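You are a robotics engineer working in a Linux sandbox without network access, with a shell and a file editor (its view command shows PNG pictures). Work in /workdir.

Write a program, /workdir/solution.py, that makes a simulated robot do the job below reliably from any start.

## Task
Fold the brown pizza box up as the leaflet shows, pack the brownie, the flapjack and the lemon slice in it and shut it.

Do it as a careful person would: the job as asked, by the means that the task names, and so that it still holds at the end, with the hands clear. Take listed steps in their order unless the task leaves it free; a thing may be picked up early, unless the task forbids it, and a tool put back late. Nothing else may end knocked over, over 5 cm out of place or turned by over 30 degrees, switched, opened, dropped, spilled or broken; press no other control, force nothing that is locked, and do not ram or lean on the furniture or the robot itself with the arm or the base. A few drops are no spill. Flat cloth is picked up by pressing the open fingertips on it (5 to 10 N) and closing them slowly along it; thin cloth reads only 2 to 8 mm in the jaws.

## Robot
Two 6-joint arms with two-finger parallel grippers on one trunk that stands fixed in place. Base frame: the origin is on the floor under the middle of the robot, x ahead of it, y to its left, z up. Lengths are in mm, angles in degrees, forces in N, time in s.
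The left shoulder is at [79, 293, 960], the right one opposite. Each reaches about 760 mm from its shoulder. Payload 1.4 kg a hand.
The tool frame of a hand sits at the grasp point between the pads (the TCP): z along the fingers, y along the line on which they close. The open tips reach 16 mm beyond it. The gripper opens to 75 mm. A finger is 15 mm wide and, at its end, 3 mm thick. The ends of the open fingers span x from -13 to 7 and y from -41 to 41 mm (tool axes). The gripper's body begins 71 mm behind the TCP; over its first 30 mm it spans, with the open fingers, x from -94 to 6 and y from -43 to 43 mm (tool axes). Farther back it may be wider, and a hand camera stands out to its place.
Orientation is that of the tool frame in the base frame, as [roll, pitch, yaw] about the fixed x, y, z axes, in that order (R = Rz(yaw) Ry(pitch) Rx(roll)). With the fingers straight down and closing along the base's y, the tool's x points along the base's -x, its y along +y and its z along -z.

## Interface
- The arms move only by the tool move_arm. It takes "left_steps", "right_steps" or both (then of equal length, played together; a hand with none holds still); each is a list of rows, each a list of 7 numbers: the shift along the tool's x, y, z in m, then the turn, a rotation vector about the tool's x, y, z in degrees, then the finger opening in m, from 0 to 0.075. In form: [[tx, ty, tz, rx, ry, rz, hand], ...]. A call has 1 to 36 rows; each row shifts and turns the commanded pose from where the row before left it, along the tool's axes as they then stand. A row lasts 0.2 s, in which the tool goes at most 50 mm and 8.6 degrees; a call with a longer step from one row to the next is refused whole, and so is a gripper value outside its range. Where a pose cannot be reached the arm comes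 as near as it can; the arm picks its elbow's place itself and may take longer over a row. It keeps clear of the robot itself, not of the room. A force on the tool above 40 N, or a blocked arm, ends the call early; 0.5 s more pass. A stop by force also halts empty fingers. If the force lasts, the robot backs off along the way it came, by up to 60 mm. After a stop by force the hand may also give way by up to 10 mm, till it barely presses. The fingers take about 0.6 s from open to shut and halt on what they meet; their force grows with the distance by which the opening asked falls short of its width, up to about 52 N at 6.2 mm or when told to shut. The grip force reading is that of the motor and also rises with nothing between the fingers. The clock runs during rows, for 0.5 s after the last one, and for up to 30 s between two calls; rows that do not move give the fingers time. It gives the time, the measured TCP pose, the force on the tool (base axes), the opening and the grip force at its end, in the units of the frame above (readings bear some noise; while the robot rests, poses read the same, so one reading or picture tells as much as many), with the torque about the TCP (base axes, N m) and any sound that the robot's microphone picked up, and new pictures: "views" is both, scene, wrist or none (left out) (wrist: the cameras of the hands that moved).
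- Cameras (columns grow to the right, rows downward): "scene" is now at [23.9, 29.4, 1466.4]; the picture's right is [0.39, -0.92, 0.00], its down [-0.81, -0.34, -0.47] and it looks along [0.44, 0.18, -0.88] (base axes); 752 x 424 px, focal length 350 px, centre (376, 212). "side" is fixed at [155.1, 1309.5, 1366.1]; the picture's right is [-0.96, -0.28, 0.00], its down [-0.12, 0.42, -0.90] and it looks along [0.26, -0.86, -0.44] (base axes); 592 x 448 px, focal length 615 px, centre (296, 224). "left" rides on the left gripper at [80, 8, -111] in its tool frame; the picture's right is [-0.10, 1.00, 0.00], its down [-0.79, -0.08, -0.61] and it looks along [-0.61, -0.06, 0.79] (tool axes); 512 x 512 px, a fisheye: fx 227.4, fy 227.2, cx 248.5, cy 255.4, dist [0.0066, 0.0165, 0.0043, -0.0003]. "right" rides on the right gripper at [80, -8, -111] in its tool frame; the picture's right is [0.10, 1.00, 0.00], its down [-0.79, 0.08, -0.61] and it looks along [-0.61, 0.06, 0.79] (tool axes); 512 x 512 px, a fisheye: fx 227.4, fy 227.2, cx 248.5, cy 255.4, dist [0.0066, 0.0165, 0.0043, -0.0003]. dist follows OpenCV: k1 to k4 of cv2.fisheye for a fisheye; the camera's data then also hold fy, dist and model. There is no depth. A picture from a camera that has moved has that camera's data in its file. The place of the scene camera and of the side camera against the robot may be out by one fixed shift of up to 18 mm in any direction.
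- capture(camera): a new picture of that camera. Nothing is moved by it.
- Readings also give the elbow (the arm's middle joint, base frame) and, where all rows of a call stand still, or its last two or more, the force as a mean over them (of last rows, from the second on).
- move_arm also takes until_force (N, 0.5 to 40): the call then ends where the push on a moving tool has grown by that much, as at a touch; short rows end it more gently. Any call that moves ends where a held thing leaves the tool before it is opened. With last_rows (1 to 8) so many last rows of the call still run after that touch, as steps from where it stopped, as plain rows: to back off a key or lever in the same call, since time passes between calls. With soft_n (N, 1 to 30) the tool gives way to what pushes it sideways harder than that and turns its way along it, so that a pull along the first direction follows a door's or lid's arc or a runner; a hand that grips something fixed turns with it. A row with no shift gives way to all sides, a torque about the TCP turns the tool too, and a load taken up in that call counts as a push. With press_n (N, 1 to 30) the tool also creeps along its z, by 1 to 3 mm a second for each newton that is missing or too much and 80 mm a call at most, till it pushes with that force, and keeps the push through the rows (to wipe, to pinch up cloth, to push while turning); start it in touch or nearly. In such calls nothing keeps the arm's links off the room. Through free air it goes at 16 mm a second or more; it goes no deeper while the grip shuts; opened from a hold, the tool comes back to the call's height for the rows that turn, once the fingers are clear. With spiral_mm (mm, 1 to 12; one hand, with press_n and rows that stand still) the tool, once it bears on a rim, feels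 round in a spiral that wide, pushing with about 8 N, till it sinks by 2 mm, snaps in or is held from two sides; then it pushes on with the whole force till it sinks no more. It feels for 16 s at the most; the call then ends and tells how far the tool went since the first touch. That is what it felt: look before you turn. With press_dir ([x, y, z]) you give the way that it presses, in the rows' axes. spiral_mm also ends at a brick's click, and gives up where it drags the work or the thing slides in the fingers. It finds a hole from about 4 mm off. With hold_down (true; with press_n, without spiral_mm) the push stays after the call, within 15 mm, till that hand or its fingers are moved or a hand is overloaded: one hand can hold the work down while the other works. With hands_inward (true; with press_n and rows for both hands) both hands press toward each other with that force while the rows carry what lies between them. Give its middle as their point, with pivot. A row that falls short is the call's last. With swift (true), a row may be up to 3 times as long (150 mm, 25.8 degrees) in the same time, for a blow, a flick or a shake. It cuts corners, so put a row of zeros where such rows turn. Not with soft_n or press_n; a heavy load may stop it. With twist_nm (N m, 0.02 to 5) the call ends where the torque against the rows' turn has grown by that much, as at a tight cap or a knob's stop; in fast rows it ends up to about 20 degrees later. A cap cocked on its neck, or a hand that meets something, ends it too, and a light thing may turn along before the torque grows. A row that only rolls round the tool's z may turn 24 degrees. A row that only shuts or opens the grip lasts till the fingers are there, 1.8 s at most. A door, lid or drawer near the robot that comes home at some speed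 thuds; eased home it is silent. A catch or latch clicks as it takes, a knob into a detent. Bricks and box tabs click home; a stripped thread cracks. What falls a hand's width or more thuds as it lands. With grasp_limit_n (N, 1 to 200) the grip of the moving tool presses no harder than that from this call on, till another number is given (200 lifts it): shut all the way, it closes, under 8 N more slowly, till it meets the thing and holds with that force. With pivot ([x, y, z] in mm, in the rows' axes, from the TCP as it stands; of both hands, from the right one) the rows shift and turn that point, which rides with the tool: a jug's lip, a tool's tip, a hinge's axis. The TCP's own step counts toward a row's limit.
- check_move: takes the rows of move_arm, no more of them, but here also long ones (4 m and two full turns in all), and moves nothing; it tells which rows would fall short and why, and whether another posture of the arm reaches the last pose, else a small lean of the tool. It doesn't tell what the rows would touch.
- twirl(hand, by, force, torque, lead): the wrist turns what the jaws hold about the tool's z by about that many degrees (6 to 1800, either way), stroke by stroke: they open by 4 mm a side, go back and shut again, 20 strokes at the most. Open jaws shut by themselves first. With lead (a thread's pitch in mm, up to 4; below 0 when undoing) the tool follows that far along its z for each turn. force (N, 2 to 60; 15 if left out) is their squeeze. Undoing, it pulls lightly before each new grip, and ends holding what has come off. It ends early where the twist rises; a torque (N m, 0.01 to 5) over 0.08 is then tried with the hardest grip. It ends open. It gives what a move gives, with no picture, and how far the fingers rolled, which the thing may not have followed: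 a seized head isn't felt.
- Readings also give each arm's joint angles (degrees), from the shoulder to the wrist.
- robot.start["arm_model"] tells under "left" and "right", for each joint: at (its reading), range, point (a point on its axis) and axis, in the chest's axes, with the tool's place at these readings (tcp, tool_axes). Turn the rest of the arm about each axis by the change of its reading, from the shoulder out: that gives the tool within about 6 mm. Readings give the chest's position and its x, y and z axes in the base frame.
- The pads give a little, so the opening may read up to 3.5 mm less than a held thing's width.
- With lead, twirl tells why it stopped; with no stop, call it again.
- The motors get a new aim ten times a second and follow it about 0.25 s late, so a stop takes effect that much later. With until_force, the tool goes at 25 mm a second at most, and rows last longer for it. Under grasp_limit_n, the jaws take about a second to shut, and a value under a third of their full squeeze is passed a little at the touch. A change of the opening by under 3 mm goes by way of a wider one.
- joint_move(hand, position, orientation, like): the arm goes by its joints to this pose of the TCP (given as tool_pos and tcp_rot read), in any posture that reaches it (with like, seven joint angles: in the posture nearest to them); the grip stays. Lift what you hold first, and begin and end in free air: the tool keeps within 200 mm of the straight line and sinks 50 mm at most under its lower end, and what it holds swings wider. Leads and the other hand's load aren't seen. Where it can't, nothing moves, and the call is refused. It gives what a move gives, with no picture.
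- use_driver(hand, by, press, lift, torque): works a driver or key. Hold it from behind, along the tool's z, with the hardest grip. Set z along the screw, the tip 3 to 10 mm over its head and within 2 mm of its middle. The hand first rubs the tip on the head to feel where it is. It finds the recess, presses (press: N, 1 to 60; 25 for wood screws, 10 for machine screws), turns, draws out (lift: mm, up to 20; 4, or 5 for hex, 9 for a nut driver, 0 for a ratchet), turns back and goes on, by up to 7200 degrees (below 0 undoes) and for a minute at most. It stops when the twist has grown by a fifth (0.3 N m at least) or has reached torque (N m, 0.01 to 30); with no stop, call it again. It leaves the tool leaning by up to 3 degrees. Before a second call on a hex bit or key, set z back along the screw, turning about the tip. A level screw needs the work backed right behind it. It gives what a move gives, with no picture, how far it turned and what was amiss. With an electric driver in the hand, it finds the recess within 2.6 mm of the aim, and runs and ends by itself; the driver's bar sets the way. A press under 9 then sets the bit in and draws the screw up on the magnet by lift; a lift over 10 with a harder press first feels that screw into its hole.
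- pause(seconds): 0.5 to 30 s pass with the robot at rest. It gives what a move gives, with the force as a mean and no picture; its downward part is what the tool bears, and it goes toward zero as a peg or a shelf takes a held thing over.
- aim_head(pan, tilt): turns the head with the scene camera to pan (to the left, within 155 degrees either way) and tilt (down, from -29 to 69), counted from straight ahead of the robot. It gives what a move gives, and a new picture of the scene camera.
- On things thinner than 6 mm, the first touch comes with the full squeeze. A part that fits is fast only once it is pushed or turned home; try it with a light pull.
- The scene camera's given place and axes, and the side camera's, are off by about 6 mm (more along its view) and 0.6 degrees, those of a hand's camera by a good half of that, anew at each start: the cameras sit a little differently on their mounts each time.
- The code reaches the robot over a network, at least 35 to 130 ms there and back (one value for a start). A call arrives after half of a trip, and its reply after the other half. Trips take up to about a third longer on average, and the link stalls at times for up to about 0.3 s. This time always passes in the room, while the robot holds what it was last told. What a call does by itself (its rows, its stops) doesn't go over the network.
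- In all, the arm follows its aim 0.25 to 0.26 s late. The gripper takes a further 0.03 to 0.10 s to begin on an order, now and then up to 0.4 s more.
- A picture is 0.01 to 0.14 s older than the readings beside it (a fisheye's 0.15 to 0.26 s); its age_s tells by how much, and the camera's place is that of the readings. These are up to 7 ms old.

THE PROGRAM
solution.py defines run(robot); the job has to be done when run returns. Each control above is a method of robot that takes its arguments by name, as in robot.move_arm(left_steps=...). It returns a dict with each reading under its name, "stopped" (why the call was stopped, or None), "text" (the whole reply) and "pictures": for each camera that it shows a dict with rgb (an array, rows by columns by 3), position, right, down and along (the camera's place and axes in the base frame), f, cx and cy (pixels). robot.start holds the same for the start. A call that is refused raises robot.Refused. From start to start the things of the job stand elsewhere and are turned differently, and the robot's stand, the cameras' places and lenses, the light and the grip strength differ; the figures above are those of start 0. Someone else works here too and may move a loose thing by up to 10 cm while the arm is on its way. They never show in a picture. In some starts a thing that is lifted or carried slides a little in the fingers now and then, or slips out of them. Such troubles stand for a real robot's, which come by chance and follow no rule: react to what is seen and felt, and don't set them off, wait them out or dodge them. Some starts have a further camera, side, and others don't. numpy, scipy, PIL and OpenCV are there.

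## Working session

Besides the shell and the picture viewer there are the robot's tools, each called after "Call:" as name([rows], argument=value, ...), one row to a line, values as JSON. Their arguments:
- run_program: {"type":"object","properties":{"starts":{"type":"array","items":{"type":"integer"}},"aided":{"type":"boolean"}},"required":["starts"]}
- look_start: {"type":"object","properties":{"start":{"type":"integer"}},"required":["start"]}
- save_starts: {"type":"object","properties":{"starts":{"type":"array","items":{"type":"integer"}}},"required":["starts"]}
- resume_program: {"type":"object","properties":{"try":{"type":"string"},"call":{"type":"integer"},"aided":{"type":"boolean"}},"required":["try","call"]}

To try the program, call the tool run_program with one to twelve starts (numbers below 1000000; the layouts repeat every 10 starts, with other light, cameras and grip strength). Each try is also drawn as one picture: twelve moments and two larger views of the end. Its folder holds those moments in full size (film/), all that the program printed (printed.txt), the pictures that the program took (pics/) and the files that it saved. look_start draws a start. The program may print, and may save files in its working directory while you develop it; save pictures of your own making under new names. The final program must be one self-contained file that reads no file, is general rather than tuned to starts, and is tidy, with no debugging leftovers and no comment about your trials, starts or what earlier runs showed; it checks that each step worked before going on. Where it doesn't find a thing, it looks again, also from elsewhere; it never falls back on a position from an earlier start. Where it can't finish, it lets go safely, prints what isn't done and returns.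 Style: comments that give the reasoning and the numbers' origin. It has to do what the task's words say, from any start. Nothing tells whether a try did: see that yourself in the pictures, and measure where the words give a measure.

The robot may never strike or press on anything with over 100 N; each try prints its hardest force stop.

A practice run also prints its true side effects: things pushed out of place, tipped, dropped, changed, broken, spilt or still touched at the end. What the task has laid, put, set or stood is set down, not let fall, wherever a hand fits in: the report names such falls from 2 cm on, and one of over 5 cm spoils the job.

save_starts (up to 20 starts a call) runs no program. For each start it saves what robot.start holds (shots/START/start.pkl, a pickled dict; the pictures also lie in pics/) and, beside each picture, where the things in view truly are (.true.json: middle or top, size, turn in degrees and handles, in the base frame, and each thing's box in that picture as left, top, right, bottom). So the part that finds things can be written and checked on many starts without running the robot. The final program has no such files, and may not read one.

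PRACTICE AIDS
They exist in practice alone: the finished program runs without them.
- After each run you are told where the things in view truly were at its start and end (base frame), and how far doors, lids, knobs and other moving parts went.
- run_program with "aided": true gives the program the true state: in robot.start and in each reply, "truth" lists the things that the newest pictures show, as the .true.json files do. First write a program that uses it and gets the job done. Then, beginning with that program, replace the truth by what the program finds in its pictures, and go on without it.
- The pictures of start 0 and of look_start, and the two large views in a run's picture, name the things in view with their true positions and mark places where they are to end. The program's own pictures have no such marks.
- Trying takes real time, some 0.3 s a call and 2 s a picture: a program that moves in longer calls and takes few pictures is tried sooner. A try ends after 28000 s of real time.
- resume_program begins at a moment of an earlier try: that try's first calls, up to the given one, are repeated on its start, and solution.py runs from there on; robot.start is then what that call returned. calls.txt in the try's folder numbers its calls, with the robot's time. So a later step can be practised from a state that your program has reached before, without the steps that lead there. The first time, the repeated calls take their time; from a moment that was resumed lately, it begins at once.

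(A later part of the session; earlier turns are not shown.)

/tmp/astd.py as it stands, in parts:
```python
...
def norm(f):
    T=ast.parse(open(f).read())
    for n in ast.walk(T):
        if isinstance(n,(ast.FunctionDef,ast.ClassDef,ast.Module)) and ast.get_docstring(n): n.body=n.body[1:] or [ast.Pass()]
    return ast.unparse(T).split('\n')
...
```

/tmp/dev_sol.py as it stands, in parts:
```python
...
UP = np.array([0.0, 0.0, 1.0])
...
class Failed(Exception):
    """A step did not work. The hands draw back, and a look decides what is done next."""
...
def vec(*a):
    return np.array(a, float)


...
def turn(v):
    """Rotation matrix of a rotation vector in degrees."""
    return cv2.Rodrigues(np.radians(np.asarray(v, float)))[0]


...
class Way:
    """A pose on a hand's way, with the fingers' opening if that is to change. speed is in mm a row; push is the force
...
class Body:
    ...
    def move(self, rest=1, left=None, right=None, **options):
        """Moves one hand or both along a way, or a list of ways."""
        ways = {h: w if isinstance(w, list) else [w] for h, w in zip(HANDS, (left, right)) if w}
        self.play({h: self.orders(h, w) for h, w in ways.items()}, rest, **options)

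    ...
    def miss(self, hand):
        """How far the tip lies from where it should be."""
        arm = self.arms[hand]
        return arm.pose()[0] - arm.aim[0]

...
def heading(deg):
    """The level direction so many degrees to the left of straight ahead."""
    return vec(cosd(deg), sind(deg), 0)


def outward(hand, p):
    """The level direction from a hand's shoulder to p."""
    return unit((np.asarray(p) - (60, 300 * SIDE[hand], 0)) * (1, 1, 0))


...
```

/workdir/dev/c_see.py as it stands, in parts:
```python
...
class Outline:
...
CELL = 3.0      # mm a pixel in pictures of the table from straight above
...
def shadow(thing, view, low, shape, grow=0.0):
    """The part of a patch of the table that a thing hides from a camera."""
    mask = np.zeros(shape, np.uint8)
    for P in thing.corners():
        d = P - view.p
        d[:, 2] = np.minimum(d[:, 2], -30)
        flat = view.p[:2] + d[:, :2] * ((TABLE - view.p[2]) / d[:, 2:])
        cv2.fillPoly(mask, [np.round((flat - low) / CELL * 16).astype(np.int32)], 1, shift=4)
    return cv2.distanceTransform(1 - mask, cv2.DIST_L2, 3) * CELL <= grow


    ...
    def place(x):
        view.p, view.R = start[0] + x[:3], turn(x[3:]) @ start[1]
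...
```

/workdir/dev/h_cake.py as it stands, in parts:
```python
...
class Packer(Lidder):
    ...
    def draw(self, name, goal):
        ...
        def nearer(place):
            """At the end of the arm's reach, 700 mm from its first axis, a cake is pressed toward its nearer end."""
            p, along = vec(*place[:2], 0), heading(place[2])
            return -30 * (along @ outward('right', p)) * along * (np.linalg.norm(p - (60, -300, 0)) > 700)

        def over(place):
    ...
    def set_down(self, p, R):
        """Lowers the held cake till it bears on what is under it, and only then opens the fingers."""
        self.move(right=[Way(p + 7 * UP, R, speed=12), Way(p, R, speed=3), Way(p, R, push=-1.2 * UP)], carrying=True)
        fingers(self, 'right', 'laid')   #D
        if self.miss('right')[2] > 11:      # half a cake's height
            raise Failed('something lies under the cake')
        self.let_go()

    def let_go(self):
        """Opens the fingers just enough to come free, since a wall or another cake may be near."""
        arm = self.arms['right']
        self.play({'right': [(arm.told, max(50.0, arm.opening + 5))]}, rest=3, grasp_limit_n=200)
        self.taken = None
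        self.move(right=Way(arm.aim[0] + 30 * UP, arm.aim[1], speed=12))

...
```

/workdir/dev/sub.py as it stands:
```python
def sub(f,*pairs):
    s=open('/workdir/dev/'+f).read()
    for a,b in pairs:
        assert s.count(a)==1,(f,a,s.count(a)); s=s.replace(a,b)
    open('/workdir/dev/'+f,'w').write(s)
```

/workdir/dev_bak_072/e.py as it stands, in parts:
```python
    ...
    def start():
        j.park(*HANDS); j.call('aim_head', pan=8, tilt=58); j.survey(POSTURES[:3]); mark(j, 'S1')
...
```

```bash
cd /workdir; for r in 081_start90 077_start50 080_start65; do echo == $r; grep -B4 -A2 "passed its limit" runs/$r/log.txt | cut -c1-330 | head -9; done; echo; for s in 303 308 302 306; do echo "=== $s"; grep -E "^\{'name|!!" runs/087_start$s/log.txt | cut -c1-170; done; cat mk; sed -n 1,60p dev/z_dev.py
```

```text
== 081_start90
      settle [-4.  -0.6  2.5]
      settle [-0.8  1.6 -1.8]
      settle [ 0.8 -3.   1.3]
   40 laid grip 11.9 gap 39.9 tips [ -84.5 -507.1    9.3] [-124.4 -509.2    9.8] F [ 0.2 -1.  11.6]
   # 41 ['stopped in row 1 (right hand): the force on the tool passed its limit at 40 N (the readings are from after the stop); the commanded pose is now the measured one']
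   ## ['left_tool_pos: [270.6, 419.6, 979.6]', 'left_contact_force: [0.0, -0.6, -1.5]', 'left_finger_gap: 75.1', 'left_joint angles: [-29.0, 0.2, 0.0, 104.0, 72.7, 91.1, 0.7]', 'right_tool_pos: [339.0, -263.6, 759.0]', 'right_contact_force: [-0.9, -0.2, 3.8]', 'right_finger_gap: 49.7', 'right_joint angles: [12.4, 22.6, 0.0, 133.
!! moving the flapjack aside a move was cut short: stopped in row 1 (right hand): the force on the tool passed its limit at 40 N (the readings are from after the stop); the commanded pose is now the measured one
   cake brownie 0.78
   cake flapjack 0.78
== 077_start50
   486 cake grip 13.5 gap 39.6 tips [  24.9 -247.7    8.5] [  -1.1 -217.9    8.6] F [ 2.3 -0.6 -1. ]
   confirm [-4.8  5.3  1. ] [-4.8  5.3  0.9] [303, 304, 137]
   slid -17.0
   496 laid grip 14.6 gap 39.6 tips [-29.6 -43.   26.8] [-29.6  -3.4  27.2] F [-0.3 -0.3 13.9]
   # 497 ['stopped in row 1 (right hand): the force on the tool passed its limit at 40 N (the readings are from after the stop); the commanded pose is now the measured one']
   ## ['left_tool_pos: [265.7, 425.5, 975.0]', 'left_contact_force: [-0.5, 0.5, 0.3]', 'left_finger_gap: 74.9', 'left_joint angles: [-32.0, -0.2, 0.0, 105.5, 71.4, 89.4, 0.7]', 'right_tool_pos: [406.3, -8.0, 784.7]', 'right_contact_force: [0.0, 0.7, 4.1]', 'right_finger_gap: 49.7', 'right_joint angles: [40.6, 48.2, 0.0, 80.7, 39
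!! packing the lemon slice a move was cut short: stopped in row 1 (right hand): the force on the tool passed its limit at 40 N (the readings are from after the stop); the commanded pose is now the measured one
   fit 421 506
   fit 421 506
== 080_start65
      settle [ 4.3 -1.  -0.3]
      settle [-8.2  1.4 -2.7]
      settle [-4.2 -0.9 12.4]
      settle [-5.6 -0.8  8.3]
   # 371 ['stopped in row 3 (right hand): the force on the tool passed its limit at 42 N (the readings are from after the stop); the commanded pose is now the measured one']
   ## ['left_tool_pos: [276.0, 431.6, 976.4]', 'left_contact_force: [-0.9, -1.4, 0.2]', 'left_finger_gap: 74.9', 'left_joint angles: [-31.3, 0.3, 0.0, 104.4, 69.7, 90.2, 0.2]', 'right_tool_pos: [338.9, -229.3, 777.0]', 'right_contact_force: [-1.3, -0.6, 5.8]', 'right_finger_gap: 63.9', 'right_joint angles: [13.4, 20.8, 0.0, 130.
!! packing the flapjack a move was cut short: stopped in row 3 (right hand): the force on the tool passed its limit at 42 N (the readings are from after the stop); the commanded pose is now the measured one
   fit 432 503
V 374 look [423.7  12.1  22.8] err [-1.3 -3.8 -0.5] front 90/90 top 80/81 inner 100/98 back 26/29 lid 7/ flap 68/69 side+ 90/89 fe+ 90/90 be+ 90/86 wing+ 89/ side- 90/89 fe- 90/90 be- 90/89 wing- 89/

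=== 303
!! FAKE lemon slice
!! packing the lemon slice FAKE fall
{'name': 'lemon slice', 'centre': [376.0, -245.0, 790.0], 'size': [100.0, 40.0, 21.0], 'yaw': -141.0, 'tilt': 89, 'foot_top_z': [740.0, 841.0]}
{'name': 'lemon slice', 'centre': [377.0, -245.0, 790.0], 'size': [100.0, 40.0, 21.0], 'yaw': -95.0, 'tilt': 90, 'foot_top_z': [740.0, 840.0]}
{'name': 'lemon slice', 'centre': [378.0, -252.0, 751.0], 'size': [100.0, 40.0, 21.0], 'yaw': 85.0, 'tilt': 178, 'foot_top_z': [740.0, 762.0]}
{'name': 'lemon slice', 'centre': [378.0, -252.0, 751.0], 'size': [100.0, 40.0, 21.0], 'yaw': 85.0, 'tilt': 178, 'foot_top_z': [740.0, 762.0]}
=== 308
{'name': 'lemon slice', 'centre': [364.0, -238.0, 791.0], 'size': [100.0, 40.0, 21.0], 'yaw': -171.0, 'tilt': 90, 'foot_top_z': [740.0, 841.0]}
{'name': 'lemon slice', 'centre': [365.0, -238.0, 790.0], 'size': [100.0, 40.0, 21.0], 'yaw': -159.0, 'tilt': 90, 'foot_top_z': [740.0, 840.0]}
{'name': 'lemon slice', 'centre': [363.0, -246.0, 751.0], 'size': [100.0, 40.0, 21.0], 'yaw': 85.0, 'tilt': 180, 'foot_top_z': [740.0, 761.0]}
{'name': 'lemon slice', 'centre': [363.0, -246.0, 750.0], 'size': [100.0, 40.0, 21.0], 'yaw': 85.0, 'tilt': 180, 'foot_top_z': [740.0, 761.0]}
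!! FLIPPED {'name': 'lemon slice', 'centre': [363.0, -246.0, 750.0], 'size': [100.0, 40.0, 21.0], 'yaw': 85.0, 'tilt': 180, 'foot_top_z': [740.0, 761.0]} True
!! turning it a move was cut short: stopped in row 9 (right hand): the held thing left the tool; the commanded pose is now the measured one
{'name': 'lemon slice', 'centre': [364.0, -248.0, 790.0], 'size': [100.0, 40.0, 21.0], 'yaw': -81.0, 'tilt': 90, 'foot_top_z': [740.0, 840.0]}
{'name': 'lemon slice', 'centre': [364.0, -248.0, 790.0], 'size': [100.0, 40.0, 21.0], 'yaw': 31.0, 'tilt': 90, 'foot_top_z': [740.0, 840.0]}
{'name': 'lemon slice', 'centre': [364.0, -248.0, 750.0], 'size': [100.0, 40.0, 21.0], 'yaw': -95.0, 'tilt': 0, 'foot_top_z': [740.0, 761.0]}
{'name': 'lemon slice', 'centre': [364.0, -248.0, 750.0], 'size': [100.0, 40.0, 21.0], 'yaw': -95.0, 'tilt': 0, 'foot_top_z': [740.0, 761.0]}
=== 302
{'name': 'lemon slice', 'centre': [380.0, -259.0, 790.0], 'size': [100.0, 40.0, 21.0], 'yaw': 176.0, 'tilt': 90, 'foot_top_z': [740.0, 841.0]}
{'name': 'lemon slice', 'centre': [381.0, -259.0, 790.0], 'size': [100.0, 40.0, 21.0], 'yaw': 177.0, 'tilt': 90, 'foot_top_z': [740.0, 840.0]}
{'name': 'lemon slice', 'centre': [372.0, -265.0, 750.0], 'size': [100.0, 40.0, 21.0], 'yaw': 87.0, 'tilt': 180, 'foot_top_z': [740.0, 761.0]}
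{'name': 'lemon slice', 'centre': [372.0, -265.0, 750.0], 'size': [100.0, 40.0, 21.0], 'yaw': 87.0, 'tilt': 180, 'foot_top_z': [740.0, 761.0]}
!! FLIPPED {'name': 'lemon slice', 'centre': [372.0, -265.0, 750.0], 'size': [100.0, 40.0, 21.0], 'yaw': 87.0, 'tilt': 180, 'foot_top_z': [740.0, 761.0]} True
!! packing the lemon slice the lemon slice has been moved
!! packing the lemon slice INDUCED drop (3, (-22, -42), 4)
{'name': 'lemon slice', 'centre': [377.0, -265.0, 790.0], 'size': [100.0, 40.0, 21.0], 'yaw': 10.0, 'tilt': 90, 'foot_top_z': [740.0, 841.0]}
{'name': 'lemon slice', 'centre': [378.0, -265.0, 790.0], 'size': [100.0, 40.0, 21.0], 'yaw': -4.0, 'tilt': 90, 'foot_top_z': [740.0, 840.0]}
{'name': 'lemon slice', 'centre': [368.0, -266.0, 750.0], 'size': [100.0, 40.0, 21.0], 'yaw': -93.0, 'tilt': 0, 'foot_top_z': [740.0, 761.0]}
{'name': 'lemon slice', 'centre': [369.0, -266.0, 750.0], 'size': [100.0, 40.0, 21.0], 'yaw': -93.0, 'tilt': 0, 'foot_top_z': [740.0, 761.0]}
=== 306
{'name': 'lemon slice', 'centre': [392.0, -236.0, 791.0], 'size': [100.0, 40.0, 21.0], 'yaw': 1.0, 'tilt': 90, 'foot_top_z': [740.0, 842.0]}
{'name': 'lemon slice', 'centre': [394.0, -236.0, 790.0], 'size': [100.0, 40.0, 21.0], 'yaw': -1.0, 'tilt': 90, 'foot_top_z': [740.0, 840.0]}
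{'name': 'lemon slice', 'centre': [386.0, -234.0, 751.0], 'size': [100.0, 40.0, 21.0], 'yaw': -92.0, 'tilt': 179, 'foot_top_z': [740.0, 762.0]}
{'name': 'lemon slice', 'centre': [386.0, -234.0, 750.0], 'size': [100.0, 40.0, 21.0], 'yaw': -92.0, 'tilt': 180, 'foot_top_z': [740.0, 761.0]}
!! FLIPPED {'name': 'lemon slice', 'centre': [386.0, -234.0, 750.0], 'size': [100.0, 40.0, 21.0], 'yaw': -92.0, 'tilt': 180, 'foot_top_z': [740.0, 761.0]} True
!! packing the lemon slice INDUCED drop (3, (-22, -42), 4)
{'name': 'lemon slice', 'centre': [387.0, -253.0, 791.0], 'size': [100.0, 40.0, 21.0], 'yaw': 175.0, 'tilt': 90, 'foot_top_z': [740.0, 842.0]}
{'name': 'lemon slice', 'centre': [388.0, -253.0, 790.0], 'size': [100.0, 40.0, 21.0], 'yaw': -172.0, 'tilt': 90, 'foot_top_z': [740.0, 840.0]}
{'name': 'lemon slice', 'centre': [378.0, -239.0, 751.0], 'size': [100.0, 40.0, 21.0], 'yaw': 90.0, 'tilt': 0, 'foot_top_z': [740.0, 761.0]}
{'name': 'lemon slice', 'centre': [378.0, -239.0, 750.0], 'size': [100.0, 40.0, 21.0], 'yaw': 90.0, 'tilt': 0, 'foot_top_z': [740.0, 761.0]}
#!/usr/bin/env python3
# mk [-r RUN MARK] files... : joins dev files into solution.py
import sys,pickle,base64,py_compile,glob
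import re,os
a=sys.argv[1:]; res=None
while a[0]=='-r':
    f=glob.glob(f'/workdir/runs/{a[1]}*/mark_{a[2]}.pkl')[0]; b=open(f,'rb').read(); res={**(res or {}),float(re.search(r'call %d t (\S+)'%pickle.loads(b)[0],open(os.path.dirname(f)+'/log.txt').read())[1]):base64.b64encode(b).decode()}; print('resume',f.split('/')[3],'call',pickle.loads(b)[0]); a=a[3:]
s=''.join(open('/workdir/dev/'+f).read() for f in ['a_core.py','b_box.py','c_see.py','d_job0.py']+a[:-1]+['z_dev.py']+a[-1:])
s+='\nRESUME = %r\n'%res
open('/workdir/solution.py','w').write(s); py_compile.compile('/workdir/solution.py',doraise=True)


import pickle, base64, traceback, time
np.set_printoptions(precision=1, suppress=True, linewidth=220, legacy='1.25')
_log = None
def LOG(*a):
    global _log
    if _log is None: _log = open('log.txt', 'w')
    print(*[round(float(x), 1) if isinstance(x, (float, np.floating)) else vec(*x) if isinstance(x, tuple) else x for x in a], file=_log, flush=True)
TRUE_NAMES = {'left side': 'side-', 'right side': 'side+', 'left front ear': 'front ear-', 'right front ear': 'front ear+',
              'left back ear': 'back ear-', 'right back ear': 'back ear+', 'front wall': 'front', 'wall top': 'top',
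              'inner wall': 'inner', 'back wall': 'back', 'lid': 'lid', 'lid flap': 'flap', 'left lid wing': 'wing-', 'right lid wing': 'wing+'}
class Counted:
    def __init__(s, robot, n):
        s._r, s.n, s.start, s.Refused, s.truth, s.fresh, s.truths = robot, n, robot.start, robot.Refused, {}, set(), {}
        s.take(robot.start)
    def take(s, r):
        if r.get('truth'):
            s.fresh = set()
            for t in r['truth']:
                n = t['name'].replace('brown pizza box', '').strip() or 'box'
                n = TRUE_NAMES.get(n, n); s.truth[n] = t; s.fresh.add(n)
    def __getattr__(s, k):
        f = getattr(s._r, k)
        def g(**a):
            r = f(**a); s.n += 1; s.take(r); s.pic = r.get('pictures')
            ex = [l for l in r['text'].split('\n') if not l.startswith(('left_', 'right_', 'time_s', 'chest', 'head', 'left joints', 'right joints'))]
            ex = [l for l in ex if not l.startswith('stops so far')]
            if ex and k == 'move_arm': LOG('   #', s.n, ex)
            if r.get('stopped') and 'held thing' not in r['stopped']: LOG('   ##', [l for l in r['text'].split('\n') if 'joint angles' in l or 'tool_pos' in l or 'contact_force' in l or 'gap' in l])
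            return r
        return g
FILM = False
STOP = 99
def show(j, tag='', cam=None, always=False):
    """logs the truth"""
    r = j.robot
    if not (FILM or always): return
    if cam: j.call('capture', camera=cam)
    b = r.truth.get('box')
    LOG('T', r.n, tag, b and (b['centre'], b['yaw'], b['tilt']).__repr__(), {n: t['now'] for n, t in r.truth.items() if 'now' in t and n in r.fresh and abs(t['now']) > .5 and (FILM or n in (('front', 'top', 'inner') if j.stage < 6 else ('back', 'lid', 'flap')))})
def where(j, h, tag=''):
    a = j.arms[h]
    LOG(' ', j.robot.n, tag, h[0], 'at', j.box.local(a.pose()[0]), 'miss', j.miss(h) @ j.box.R, 'F', a.force @ j.box.R, 'gap', a.opening)
def probe(j, h, t):
    a = j.arms[h]; where(j, h, t)
    LOG('        q', a.q, 'lag', a.told - a.q, 'turn', turn_of(a.pose()[1] @ a.aim[1].T) @ j.box.R, 'Rt', j.box.local(j.arms['right'].pose()[0]))
    show(j, '', 'side')
    if t > 100: show(j, '', 'right')
def plain(v):
    if isinstance(v, (Arm, Thing)): return ('OBJ', type(v).__name__, plain(v.__dict__))
    if isinstance(v, dict): return {k: plain(x) for k, x in v.items()}
    return v
def obj(v):
    if isinstance(v, tuple) and len(v) == 3 and isinstance(v[0], str) and v[0] == 'OBJ':
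        o = object.__new__(globals()[v[1]]); o.__dict__.update(obj(v[2]))
        if v[1] == 'Box': o.angles.setdefault('rock', o.__dict__.pop('rock', 0.0))
        return o
    if isinstance(v, dict): return {k: obj(x) for k, x in v.items()}
    return v
```

```bash
cd /workdir; cat > solution.py <<'E'
def run(robot):
    r = robot.move_arm(right_steps=[[0,0,0,0,0,0,0.05]]*4)
    print(r['stopped'], r['time_s'], r['right_finger_gap'], r['right_contact_force'], r['right_tool_pos'])
    r = robot.move_arm(right_steps=[[0,0,-0.01,0,0,0,0.05]]*3, grasp_limit_n=200)
    print(r['stopped'], r['time_s'], r['right_finger_gap'], r['right_contact_force'], r['right_tool_pos'])
E
grep -n "grasp_limit_n" dev/[a-i]_*.py | cut -c1-170
```

```text
dev/d_job0.py:213:            self.release(hand, Way(p, R, min(arm.opening + 30, 75)), grasp_limit_n=200)
dev/f_fold.py:402:                self.release('right', Way(arm.pose()[0], R, 26), grasp_limit_n=200)
dev/f_fold.py:409:                    self.move(right=Way(goal, R, push=-18 * UP, speed=4), rest=5, grasp_limit_n=grip)
dev/f_fold.py:424:        self.release('right', Way(p, R, gap), grasp_limit_n=200)
dev/h_cake.py:152:        self.play({'right': [(arm.told, 0.0)]}, rest=6, grasp_limit_n=12)
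dev/h_cake.py:191:        self.release('right', Way(p, R, 64), grasp_limit_n=200)
dev/h_cake.py:211:        self.play({'right': [(arm.told, max(50.0, arm.opening + 5))]}, rest=3, grasp_limit_n=200)
dev/h_cake.py:371:            self.release('right', way(then, lean - 90, gap=72), grasp_limit_n=200)
```

Call:
resume_program(try="087_start300", call=34)

```text
start 300: the program ran to its end; ended at 65 s after 2 calls; force stops 1, the hardest at 40 N; side effects: none; picture: runs/088_start300/film.png
truly, at the start (base frame, mm): brown pizza box middle [458.0, 228.0, 741.0], turned -4.0 degrees; brownie middle [405.0, -169.0, 750.0], turned -7.0 degrees; brown pizza box inside top [458.0, 230.0, 743.0], turned -4.0 degrees; flapjack middle [408.0, -67.0, 750.0], turned -80.0 degrees; lemon slice middle [685.0, -143.0, 750.0], turned 64.0 degrees; brown pizza box left front ear middle [332.0, 114.0, 741.0], turned to -0.0 degrees (shut 90.0, open 0.0); brown pizza box left side middle [340.0, 236.0, 741.0], turned to 0.0 degrees (shut 90.0, open 0.0); brown pizza box inner wall middle [446.0, 46.0, 741.0], turned to -0.0 degrees (shut 90.0, open 0.0); brown pizza box front wall middle [450.0, 105.0, 741.0], turned to -0.0 degrees (shut 90.0, open 0.0); brown pizza box wall top middle [448.0, 75.0, 741.0], turned to -0.0 degrees (shut 90.0, open 0.0); brown pizza box left back ear middle [349.0, 358.0, 741.0], turned to 0.0 degrees (shut 90.0, open 0.0); brown pizza box right front ear middle [567.0, 98.0, 741.0], turned to -0.0 degrees (shut 90.0, open 0.0); brown pizza box back wall middle [466.0, 351.0, 741.0], turned to -0.0 degrees (shut 90.0, open 0.0); brown pizza box right side middle [576.0, 220.0, 741.0], turned to 0.0 degrees (shut 90.0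, open 0.0); brown pizza box left lid wing middle [367.0, 480.0, 741.0], turned to 0.0 degrees (shut 90.0, open 0.0); brown pizza box right back ear middle [584.0, 342.0, 741.0], turned to 0.0 degrees (shut 90.0, open 0.0)
truly, at the end (base frame, mm): brown pizza box middle [458.0, 228.0, 741.0], turned -4.0 degrees; brownie middle [405.0, -169.0, 750.0], turned -7.0 degrees; brown pizza box inside top [458.0, 230.0, 743.0], turned -4.0 degrees; flapjack middle [322.0, -251.0, 750.0], turned -90.0 degrees; lemon slice middle [685.0, -143.0, 750.0], turned 64.0 degrees; brown pizza box left back ear middle [349.0, 358.0, 741.0], turned to 0.0 degrees (shut 90.0, open 0.0); brown pizza box left lid wing middle [367.0, 480.0, 741.0], turned to 0.0 degrees (shut 90.0, open 0.0); brown pizza box left side middle [340.0, 236.0, 741.0], turned to 0.0 degrees (shut 90.0, open 0.0); brown pizza box back wall middle [466.0, 351.0, 741.0], turned to -0.0 degrees (shut 90.0, open 0.0); brown pizza box lid middle [474.0, 469.0, 741.0], turned to 0.0 degrees (shut 90.0, open 0.0); brown pizza box inner wall middle [446.0, 46.0, 741.0], turned to -0.0 degrees (shut 90.0, open 0.0); brown pizza box lid flap middle [482.0, 582.0, 741.0], turned to 0.0 degrees (shut 90.0, open 0.0); brown pizza box wall top middle [448.0, 75.0, 741.0], turned to -0.0 degrees (shut 90.0, open 0.0); brown pizza box left front ear middle [332.0, 114.0, 741.0], turned to -0.0 degrees (shut 90.0, open 0.0); brown pizza box front wall middle [450.0, 105.0, 741.0], turned to -0.0 degrees (shut 90.0, open 0.0); brown pizza box right lid wing middle [582.0, 465.0, 741.0], turned to 0.0 degrees (shut 90.0, open 0.0)
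truly, parts that move: brown pizza box left front ear turns from 90 (shut) to 0 (open) degrees: -0 at the start, -0 to -0 on the way, -0 at the end; brown pizza box left side turns from 90 (shut) to 0 (open) degrees: 0 at the start, 0 to 0 on the way, 0 at the end; brown pizza box inner wall turns from 90 (shut) to 0 (open) degrees: -0 at the start, -0 to -0 on the way, -0 at the end; brown pizza box front wall turns from 90 (shut) to 0 (open) degrees: -0 at the start, -0 to -0 on the way, -0 at the end; brown pizza box wall top turns from 90 (shut) to 0 (open) degrees: -0 at the start, -0 to -0 on the way, -0 at the end; brown pizza box left back ear turns from 90 (shut) to 0 (open) degrees: 0 at the start, 0 to 0 on the way, 0 at the end; brown pizza box right front ear turns from 90 (shut) to 0 (open) degrees: -0 at the start, -0 to -0 on the way, -0 at the end; brown pizza box back wall turns from 90 (shut) to 0 (open) degrees: -0 at the start, -0 to -0 on the way, -0 at the end
stopped in row 1 (right hand): the force on the tool passed its limit at 40 N (the readings are from after the stop); the commanded pose is now the measured one 63.4 49.9 [-0.4, -0.5, 4.3] [326.8, -259.1, 759.2]
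None 64.6 50.0 [-0.1, 0.3, -2.5] [322.0, -262.2, 781.3]
```

```bash
cd /workdir; cat > solution.py <<'E'
def run(robot):
    print(robot.start['right_tool_pos'], robot.start['right_contact_force'])
    r = robot.move_arm(right_steps=[[0,0,-0.005,0,0,0,0.0]]+[[0,0,0,0,0,0,0.05]]*4)
    print(r['stopped'], r['time_s'], r['right_finger_gap'], r['right_contact_force'], r['right_tool_pos'])
    r = robot.move_arm(right_steps=[[0,0,-0.01,0,0,0,0.05]]*3, grasp_limit_n=200)
    print(r['stopped'], r['time_s'], r['right_finger_gap'], r['right_contact_force'], r['right_tool_pos'])
E
sed -n 60,165p dev/z_dev.py | cut -c1-200; cat dev/e.py; grep -n "def least_lean" -A12 dev/*.py | cut -c1-190
```

```text
    return v
def mark(j, name):
    d = {k: v for k, v in j.__dict__.items() if k not in ('robot', 'last', 'mishaps', 'lay')}
    pickle.dump((j.robot.n, plain(d), j.robot.truth), open('mark_%s.pkl' % name.replace(' ', '_'), 'wb'))
    LOG('== MARK', name, 'call', j.robot.n, 't', j.last['time_s'])
def keep(j, view, cam):
    r = j.robot
    pickle.dump((cam, view.p, view.R, {k: cv2.imencode('.png', np.ascontiguousarray(v))[1] if k == 'rgb' else v for k, v in r.pic[cam].items()}, plain(j.box), plain(j.cakes), {n: r.truth[n] for n in r
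def gauge(j):
    t = j.robot.truth.get('box')
    if t:
        j.gauge = (j.box.place.copy(), vec(*t['centre'][:2], t['yaw']))
        LOG('gauge', j.gauge[0] - j.gauge[1], 'edges', j.edge, j.end, 'scene', j.scene is not None, 'fingers', *[a.fingers for a in j.arms.values()])
def true_place(g, t):
    a, b = g
    return vec(*(a[:2] + turn(UP * (a[2] - b[2]))[:2, :2] @ (t['centre'][:2] - b[:2])), t['yaw'] + a[2] - b[2])
def versus(j, tag, cake=None):
    r = j.robot
    if cake is not None:
        e = (cake.place - true_place(j.gauge, r.truth[cake.name]) + (0, 0, 90)) if cake.name in r.fresh else None
        LOG('V', r.n, tag, cake.name, cake.place, 'err', None if e is None else vec(e[0], e[1], e[2] % 180 - 90)); return
    LOG('V', r.n, tag, j.box.place, 'err', j.box.place - true_place(j.gauge, r.truth['box']) if 'box' in r.fresh else None,
        ' '.join('%s %.0f/%s' % (n.replace('back ear', 'be').replace('front ear', 'fe'), a, round(r.truth[n]['now']) if n in r.fresh else '') for n, a in j.box.angles.items() if abs(a) > 1 or n in r.f
def make(cls, robot):
    if RESUME is None: return cls(Counted(robot, 0))
    n, d, truth = pickle.loads(base64.b64decode(RESUME[min(RESUME, key=lambda t: abs(t - robot.start['time_s']))]))
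    j = cls(Counted(robot, n)); j.__dict__.update(obj(d))
    if 'longer' in d: j.edge, j.end, j.gauge = 245, -360, (vec(415 - 5.3, 106.6, .65), vec(415, 100, 0))
    j.robot.truth = {**truth, **j.robot.truth}
    return j
def fingers(j, h, tag):
    a = j.arms[h]; p, R = a.pose(); b = j.box; o = R[:, 1] * a.opening / 2
    LOG('  ', j.robot.n, tag, 'grip', j.last[h + '_grasp_force'], 'gap', a.opening, 'tips', b.local(p - o), b.local(p + o), 'F', a.force @ b.R)

BOXES = [[458,228],[496,136],[497,46],[457,71],[388.55,132.87],[479,292],[492,44],[444,280],[457,251],[522,115]]
INDUCE = {}
_did = []
def induced(j, tag):
    try: induce(j, tag)
    except Failed: LOG('!! INDUCED', tag); return True
def induce(j, tag):
    for t in j.robot.start.get('truth') or ():
        if t['name'] == 'brown pizza box' and RESUME is None:
            L = int(np.argmin(np.linalg.norm(np.array(BOXES) - t['centre'][:2], axis=1)))
            if INDUCE.get(L) == tag and not _did:
                if tag == 'drop': j.play({'right': [(j.arms['right'].told, 50.0)]}, rest=3)
                _did.append(1); raise Failed('INDUCED %s' % tag)
# layout: (which cake, share of the way to the lay place, further shift in the box's frame, turn)
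DROPS = {}
def layout(j):
    for t in j.robot.start.get('truth') or ():
        if t['name'] == 'brown pizza box' and RESUME is None:
            return int(np.argmin(np.linalg.norm(np.array(BOXES) - t['centre'][:2], axis=1)))
def induce_drop(j, p, R):
    d = DROPS.get(getattr(j, 'lay_no', None))
    if d and j.stage == 8 and len(j.packed) == d[0] and 'drop' not in _did:
        _did.append('drop')
        q = j.box.at(*d[1], 0)
        j.move(right=Way((*q[:2], TABLE + 88), turn(UP * d[2]) @ R, speed=30, free=True), rest=1, carrying=True)
        j.play({'right': [(j.arms['right'].told, 50.0)]}, rest=3)
        raise Failed('INDUCED drop %s' % (d,))

TURNS = {0: 'flip', 2: 'flipdrop', 3: 'fake', 4: 'flip', 6: 'flipdrop', 7: 'fake', 8: 'flip', 9: 'far'}
def induce_turn(j, name):
    global shows_underside
    if not hasattr(j, 'lay_no'): j.lay_no = layout(j)
    how = TURNS.get(j.lay_no)
    if not how or 'turn' in _did: return
    if how == 'fake' and name != 'flapjack':
        _did.append('turn'); LOG('!! FAKE', name)
        real = shows_underside
        lay = j.lay
        def drop(n, y):
            global shows_underside
            j.lay = lay; del j.__dict__['lay']
            shows_underside = lambda c, v: real(c, v) != (c.name == name)
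            j.fallen += (name,)
            raise Failed('FAKE fall')
        j.lay = drop
    if len(j.packed) < 2: return
    if how == 'far':
        _did.append('turn')
        place = j.hover(name, lambda at: Way((*at[:2], TABLE + 80), hand_axes('right', vec(*at[:2], 0), 62, 0, 90), 0, free=True))
        p = vec(*place[:2], TABLE + 21); e = outward('right', p); R = hand_axes('right', p, 66, 0, 90); p = p + lowest(R) * UP
        q = p + e * (738 - np.linalg.norm(p[:2] - (60, -300)))
        def go():
            j.move(right=[Way(p + 26 * UP, R, speed=20), Way(p, R, speed=4), Way(p, R, push=-6 * UP), Way(q, R, push=6 * (0.4 * e - UP), speed=10), Way(q, R), Way(q + 70 * UP, R)])
        j.attempt('pushing far', go); j.find_cakes(name); LOG('!! FAR', j.cakes[name].place)
    if how.startswith('flip'):
        _did.append('turn')
        spot = j.turning_spot()
        j.bring_box(*EARS_PLACE)
        for _ in range(4):
            if j.graspable(name): break
            j.attempt('draw', lambda: j.draw(name, HANDY)); j.find_cakes(name)
        j.attempt('shift', lambda: j.shift(name, spot)); j.find_cakes(name)
        mark(j, 'T')
        j.attempt('flip', lambda: j.turn_over(name)); j.find_cakes(name)
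        LOG('!! FLIPPED', j.robot.truth[name], j.cakes[name].underside)
        j.bring_box(*PACK_PLACE)
        if how == 'flip': j.fallen += (name,)
        else: DROPS[j.lay_no] = (3, (-22, -42), 4)


_run = run
def run(robot):
    if robot.start['time_s'] > 1 and RESUME is None:
        print(robot.start['text'])
        for c in ('scene', 'left', 'right'): robot.capture(camera=c)
        return
    try:
        _run(robot)
    except Exception:
        LOG(traceback.format_exc()[-700:])
dev/f_fold.py:44:    def least_lean(self, hand, points, roll=0.0, aside=0.0):
dev/f_fold.py-45-        """The least lean from the shoulder at which a hand gets to all the points with room to spare. Beyond
dev/f_fold.py-46-        66 degrees the gripper's body would graze the table, so the last steps make do with less room."""
dev/f_fold.py-47-        for lean in np.arange(0, 67, 2.0):
dev/f_fold.py-48-            if all(self.arms[hand].solve(p, hand_axes(hand, p, lean, aside, roll))[1] > min(14, 70 - lean) for p in points):
dev/f_fold.py-49-                return lean
dev/f_fold.py-50-        raise Failed('the %s hand cannot reach %s' % (hand, np.round(points[0])))
dev/f_fold.py-51-
dev/f_fold.py-52-    def slide(self, goal):
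dev/f_fold.py-53-        """Both hands press on the card with 8 N and draw the box to a place. The pads grip card better than card
dev/f_fold.py-54-        grips the table; the drag, 0.45 of the press, is added to the push so that the soft arms keep up."""
dev/f_fold.py-55-        start, press = self.box.place, 8.0
dev/f_fold.py-56-        goal = goal + np.clip(0.25 * (goal - start), -5, 5)      # the box lags the soft arms by up to 5 mm
```

Call:
resume_program(try="087_start300", call=34)

```text
start 300: the program ran to its end; ended at 65 s after 2 calls; force stops 1, the hardest at 40 N; side effects: none; picture: runs/089_start300/film.png
truly, at the start (base frame, mm): brown pizza box middle [458.0, 228.0, 741.0], turned -4.0 degrees; brownie middle [405.0, -169.0, 750.0], turned -7.0 degrees; brown pizza box inside top [458.0, 230.0, 743.0], turned -4.0 degrees; flapjack middle [408.0, -67.0, 750.0], turned -80.0 degrees; lemon slice middle [685.0, -143.0, 750.0], turned 64.0 degrees; brown pizza box left front ear middle [332.0, 114.0, 741.0], turned to -0.0 degrees (shut 90.0, open 0.0); brown pizza box left side middle [340.0, 236.0, 741.0], turned to 0.0 degrees (shut 90.0, open 0.0); brown pizza box inner wall middle [446.0, 46.0, 741.0], turned to -0.0 degrees (shut 90.0, open 0.0); brown pizza box front wall middle [450.0, 105.0, 741.0], turned to -0.0 degrees (shut 90.0, open 0.0); brown pizza box wall top middle [448.0, 75.0, 741.0], turned to -0.0 degrees (shut 90.0, open 0.0); brown pizza box left back ear middle [349.0, 358.0, 741.0], turned to 0.0 degrees (shut 90.0, open 0.0); brown pizza box right front ear middle [567.0, 98.0, 741.0], turned to -0.0 degrees (shut 90.0, open 0.0); brown pizza box back wall middle [466.0, 351.0, 741.0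], turned to -0.0 degrees (shut 90.0, open 0.0); brown pizza box right side middle [576.0, 220.0, 741.0], turned to 0.0 degrees (shut 90.0, open 0.0); brown pizza box left lid wing middle [367.0, 480.0, 741.0], turned to 0.0 degrees (shut 90.0, open 0.0); brown pizza box right back ear middle [584.0, 342.0, 741.0], turned to 0.0 degrees (shut 90.0, open 0.0)
truly, at the end (base frame, mm): brown pizza box middle [458.0, 228.0, 741.0], turned -4.0 degrees; brownie middle [405.0, -169.0, 750.0], turned -7.0 degrees; brown pizza box inside top [458.0, 230.0, 743.0], turned -4.0 degrees; flapjack middle [322.0, -251.0, 750.0], turned -90.0 degrees; lemon slice middle [685.0, -143.0, 750.0], turned 64.0 degrees; brown pizza box left back ear middle [349.0, 358.0, 741.0], turned to 0.0 degrees (shut 90.0, open 0.0); brown pizza box left lid wing middle [367.0, 480.0, 741.0], turned to 0.0 degrees (shut 90.0, open 0.0); brown pizza box left side middle [340.0, 236.0, 741.0], turned to 0.0 degrees (shut 90.0, open 0.0); brown pizza box back wall middle [466.0, 351.0, 741.0], turned to -0.0 degrees (shut 90.0, open 0.0); brown pizza box lid middle [474.0, 469.0, 741.0], turned to 0.0 degrees (shut 90.0, open 0.0); brown pizza box inner wall middle [446.0, 46.0, 741.0], turned to -0.0 degrees (shut 90.0, open 0.0); brown pizza box lid flap middle [482.0, 582.0, 741.0], turned to 0.0 degrees (shut 90.0, open 0.0); brown pizza box wall top middle [448.0, 75.0, 741.0], turned to -0.0 degrees (shut 90.0, open 0.0); brown pizza box left front ear middle [332.0, 114.0, 741.0], turned to -0.0 degrees (shut 90.0, open 0.0); brown pizza box front wall middle [450.0, 105.0, 741.0], turned to -0.0 degrees (shut 90.0, open 0.0); brown pizza box right lid wing middle [582.0, 465.0, 741.0],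 turned to 0.0 degrees (shut 90.0, open 0.0)
truly, parts that move: brown pizza box left front ear turns from 90 (shut) to 0 (open) degrees: -0 at the start, -0 to -0 on the way, -0 at the end; brown pizza box left side turns from 90 (shut) to 0 (open) degrees: 0 at the start, 0 to 0 on the way, 0 at the end; brown pizza box inner wall turns from 90 (shut) to 0 (open) degrees: -0 at the start, -0 to -0 on the way, -0 at the end; brown pizza box front wall turns from 90 (shut) to 0 (open) degrees: -0 at the start, -0 to -0 on the way, -0 at the end; brown pizza box wall top turns from 90 (shut) to 0 (open) degrees: -0 at the start, -0 to -0 on the way, -0 at the end; brown pizza box left back ear turns from 90 (shut) to 0 (open) degrees: 0 at the start, 0 to 0 on the way, 0 at the end; brown pizza box right front ear turns from 90 (shut) to 0 (open) degrees: -0 at the start, -0 to -0 on the way, -0 at the end; brown pizza box back wall turns from 90 (shut) to 0 (open) degrees: -0 at the start, -0 to -0 on the way, -0 at the end
[325.9, -258.7, 761.9] [-1.6, -1.3, 13.8]
stopped in row 2 (right hand): the force on the tool passed its limit at 40 N (the readings are from after the stop); the commanded pose is now the measured one 63.7 49.6 [-0.3, 0.4, 3.3] [326.3, -259.5, 759.3]
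None 64.8 49.7 [-1.1, 0.0, -1.8] [320.8, -263.0, 782.2]
```

```bash
cd /workdir/dev; PYTHONPATH=.:$PYTHONPATH python3 - <<'E'
from sub import sub
sub('c_see.py', ("cv2.distanceTransform(1 - mask, cv2.DIST_L2, 3) * CELL <= grow", "cv2.distanceTransform(1 - mask, cv2.DIST_L2, 3) <= grow / CELL"))
sub('h_cake.py',
("""            \"\"\"At the end of the arm's reach, 700 mm from its first axis, a cake is pressed toward its nearer end.\"\"\"
            p, along = vec(*place[:2], 0), heading(place[2])
            return -30 * (along @ outward('right', p)) * along * (np.linalg.norm(p - (60, -300, 0)) > 700)
""",
"""            \"\"\"At the end of the arm's reach, 700 mm from its first axis, a cake is pressed toward its nearer end and side.\"\"\"
            p, R = vec(*place[:2], 0), turn(UP * place[2])
            return -R @ (outward('right', p) @ R * (30, 9, 0)) * (np.linalg.norm(p - (60, -300, 0)) > 700)
"""),
("""            raise Failed('something lies under the cake')
        self.let_go()
""",
"""            raise Failed('something lies under the cake')
        if self.arms['right'].force[2] > 8:      # opened under such a press, the fingers would knock on the table
            self.move(right=Way(p + (max(self.miss('right')[2], 0) + 1) * UP, R), carrying=True)
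        self.let_go()
"""))
sub('z_dev.py', ("TURNS = {0: 'flip', 2: 'flipdrop', 3: 'fake', 4: 'flip', 6: 'flipdrop', 7: 'fake', 8: 'flip', 9: 'far'}", "TURNS = {}"))
E
sed -n 219,260p c_see.py; cd ..; ./mkall; cd dev; timeout 500 ./dry2 0 9 2>&1 | tail -12 | cut -c1-200; cd ..; ./mkfinal; python3 /tmp/lint.py
```

```text
def search(thing, view, within, turns, others=()):
    """Slides the thing's shape over the table, `within` so many mm in x and y and at each of the turns; what the
    `others` hide is left out. Returns the best place and a score of 1 at most: how much of a 12 mm rim inside its
    outline is dark or brown, and outside it is not, times the share of its middle that has its colour."""
    size = 12 * CELL + max(np.linalg.norm(P[:, :2] - thing.place[:2], axis=1).max() + 1.5 * (P[:, 2].max() - TABLE)
                           for P in thing.corners())
    low = thing.place[:2] - size
    P, uv, shown = from_above(view, low - within, low + 2 * size + within)
    solid = np.float32((view.warmth > WARM) | (view.blue < -0.55))
    if thing.name == 'card':      # cakes count as part of the box, since they may lie in it
        own = np.float32(view.warmth > WARM)
    else:                         # for a cake, card and the other cakes count as ground
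        own = view.coloured(thing.name)
        ground = sum(view.coloured(n) for n in ('card', *CAKES) if n != thing.name)
        solid *= 1 - cv2.morphologyEx(ground, cv2.MORPH_OPEN, np.ones((5, 5)))
    shown &= sample(view.robot * (1 - cv2.dilate(own, np.ones((9, 9)))), uv) < 0.5
    for other in others:
        shown &= ~shadow(other, view, low - within, shown.shape, 6)
    solid, own = (2 * sample(solid, uv) - 1) * shown, np.where(shown, sample(own, uv), 0.3)

    def mean(image, weight):
        return cv2.matchTemplate(np.float32(image), np.float32(weight / abs(weight).sum()), cv2.TM_CCORR)
    best = (-np.inf, None)
    for spin in turns:
        mask = shadow(thing.moved(thing.place + (0, 0, spin)), view, low, (int(2 * size / CELL),) * 2).astype(np.uint8)
        inside, outside = (cv2.distanceTransform(m, cv2.DIST_L2, 3) * CELL for m in (mask, 1 - mask))
        rim = np.where(mask, inside < 13, -1.0 * (outside < 13))
        score = mean(solid, rim) * np.minimum(1.4 * mean(own, 1.0 * (inside > 9)), 1)
        row, column = np.unravel_index(score.argmax(), score.shape)
        if score.max() > best[0]:
            best = score.max(), thing.moved(thing.place + (*(vec(column, row) * CELL - within), spin))
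    return best[1], best[0]


def shows_underside(cake, view):
    """Whether a cake's upper face is clearly nearer in colour to its underside than to its top."""
    face = np.stack(np.meshgrid(np.arange(-40, 41, 5), np.arange(-12, 13, 4), CAKE[2]), -1).reshape(-1, 3)
    uv = view.pixels(vec(*cake.place[:2], cake.floor) + face @ turn(UP * cake.place[2]).T)
    own = sample(view.coloured(cake.name), uv) + 1e-6      # a wall may hide part of it
    hue = vec(*(np.average(sample(view.hue[..., k], uv), weights=own) for k in (0, 1)))
    return cake.name in UNDERSIDES and unlike(hue, UNDERSIDES[cake.name]) < 0.8 * unlike(hue, COLOURS[cake.name])

0  f>330,-272 b>391,42 f>406,5 l~520,-200 l>419,-26
The box is folded, packed and shut.
9  b>325,-242 b>391,42 f~525,-170 f>406,5 l~525,-200 l>419,-26
right attempt:1083 get_ready:999 6 L0 [397. 103. 891.] [ 54.  52.  46.  65. 110.  48.]
phantom right attempt:1083 get_ready:999 -40 L0 [397. 103. 891.] [ 54.  52.  46.  65. 110.  48.]
apart attempt:1083 push_ear:1343 32 L9 row 20
apart attempt:1083 push_ear:1346 39 L9 row 0
left bend:1727 pinch:1398 7 L9 [477. 387. 997.] [-27.  37.  55.  81.  48. -27.]
left fold_wing:1751 bend:1735 9 L0 [ 249.   97. 1026.] [47.  1. 89. 79. 90.  2.]
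right attempt:1083 draw:2027 11 L0 [ 771. -172.  764.] [  6.  79.  52. -11.  86.  88.]
phantom right attempt:1083 draw:2027 -34 L0 [ 771. -172.  764.] [  6.  79.  52. -11.  86.  88.]
left get_ready:996 park:915 5 L9 [290. 117. 996.] [33. 12. 84. 83. 89. 36.]
2290 solution.py
181:        q = q + self.way * (PLAY + np.where(self.way > 0, self.drag[1], self.drag[0]))
630:        fitting = (inner > WARM) & np.where(self.clear[:, None], inner - outer > 0.15, outer > WARM)
no doc: vec unit cosd sind R poses poses park rolled
  never by name crease along;  never by name refine reaches;  never by name scan least;  never by name shadow grow;  never by name search others;  never by name fold_axes flip;  never by name cake_axes lean;  never by name patch width;  never by name patch length;  never by name pose q;  never by name __init__ floor;  never by name fit_box unsure;  never by name insist tries;  never by name way under;  never by name graspable spare;  never by name graspable room;
lines 2291 {120: 40, 130: 0, 140: 0, 150: 0}
```

```bash
cd /workdir; cp solution.py solution_090.py; rm -rf dev_bak_090; mkdir dev_bak_090; cp dev/[a-i]_*.py dev/z_dev.py dev/e.py dev/d_job0.py dev_bak_090/
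```

```text
cp: warning: source file 'dev/d_job0.py' specified more than once
```

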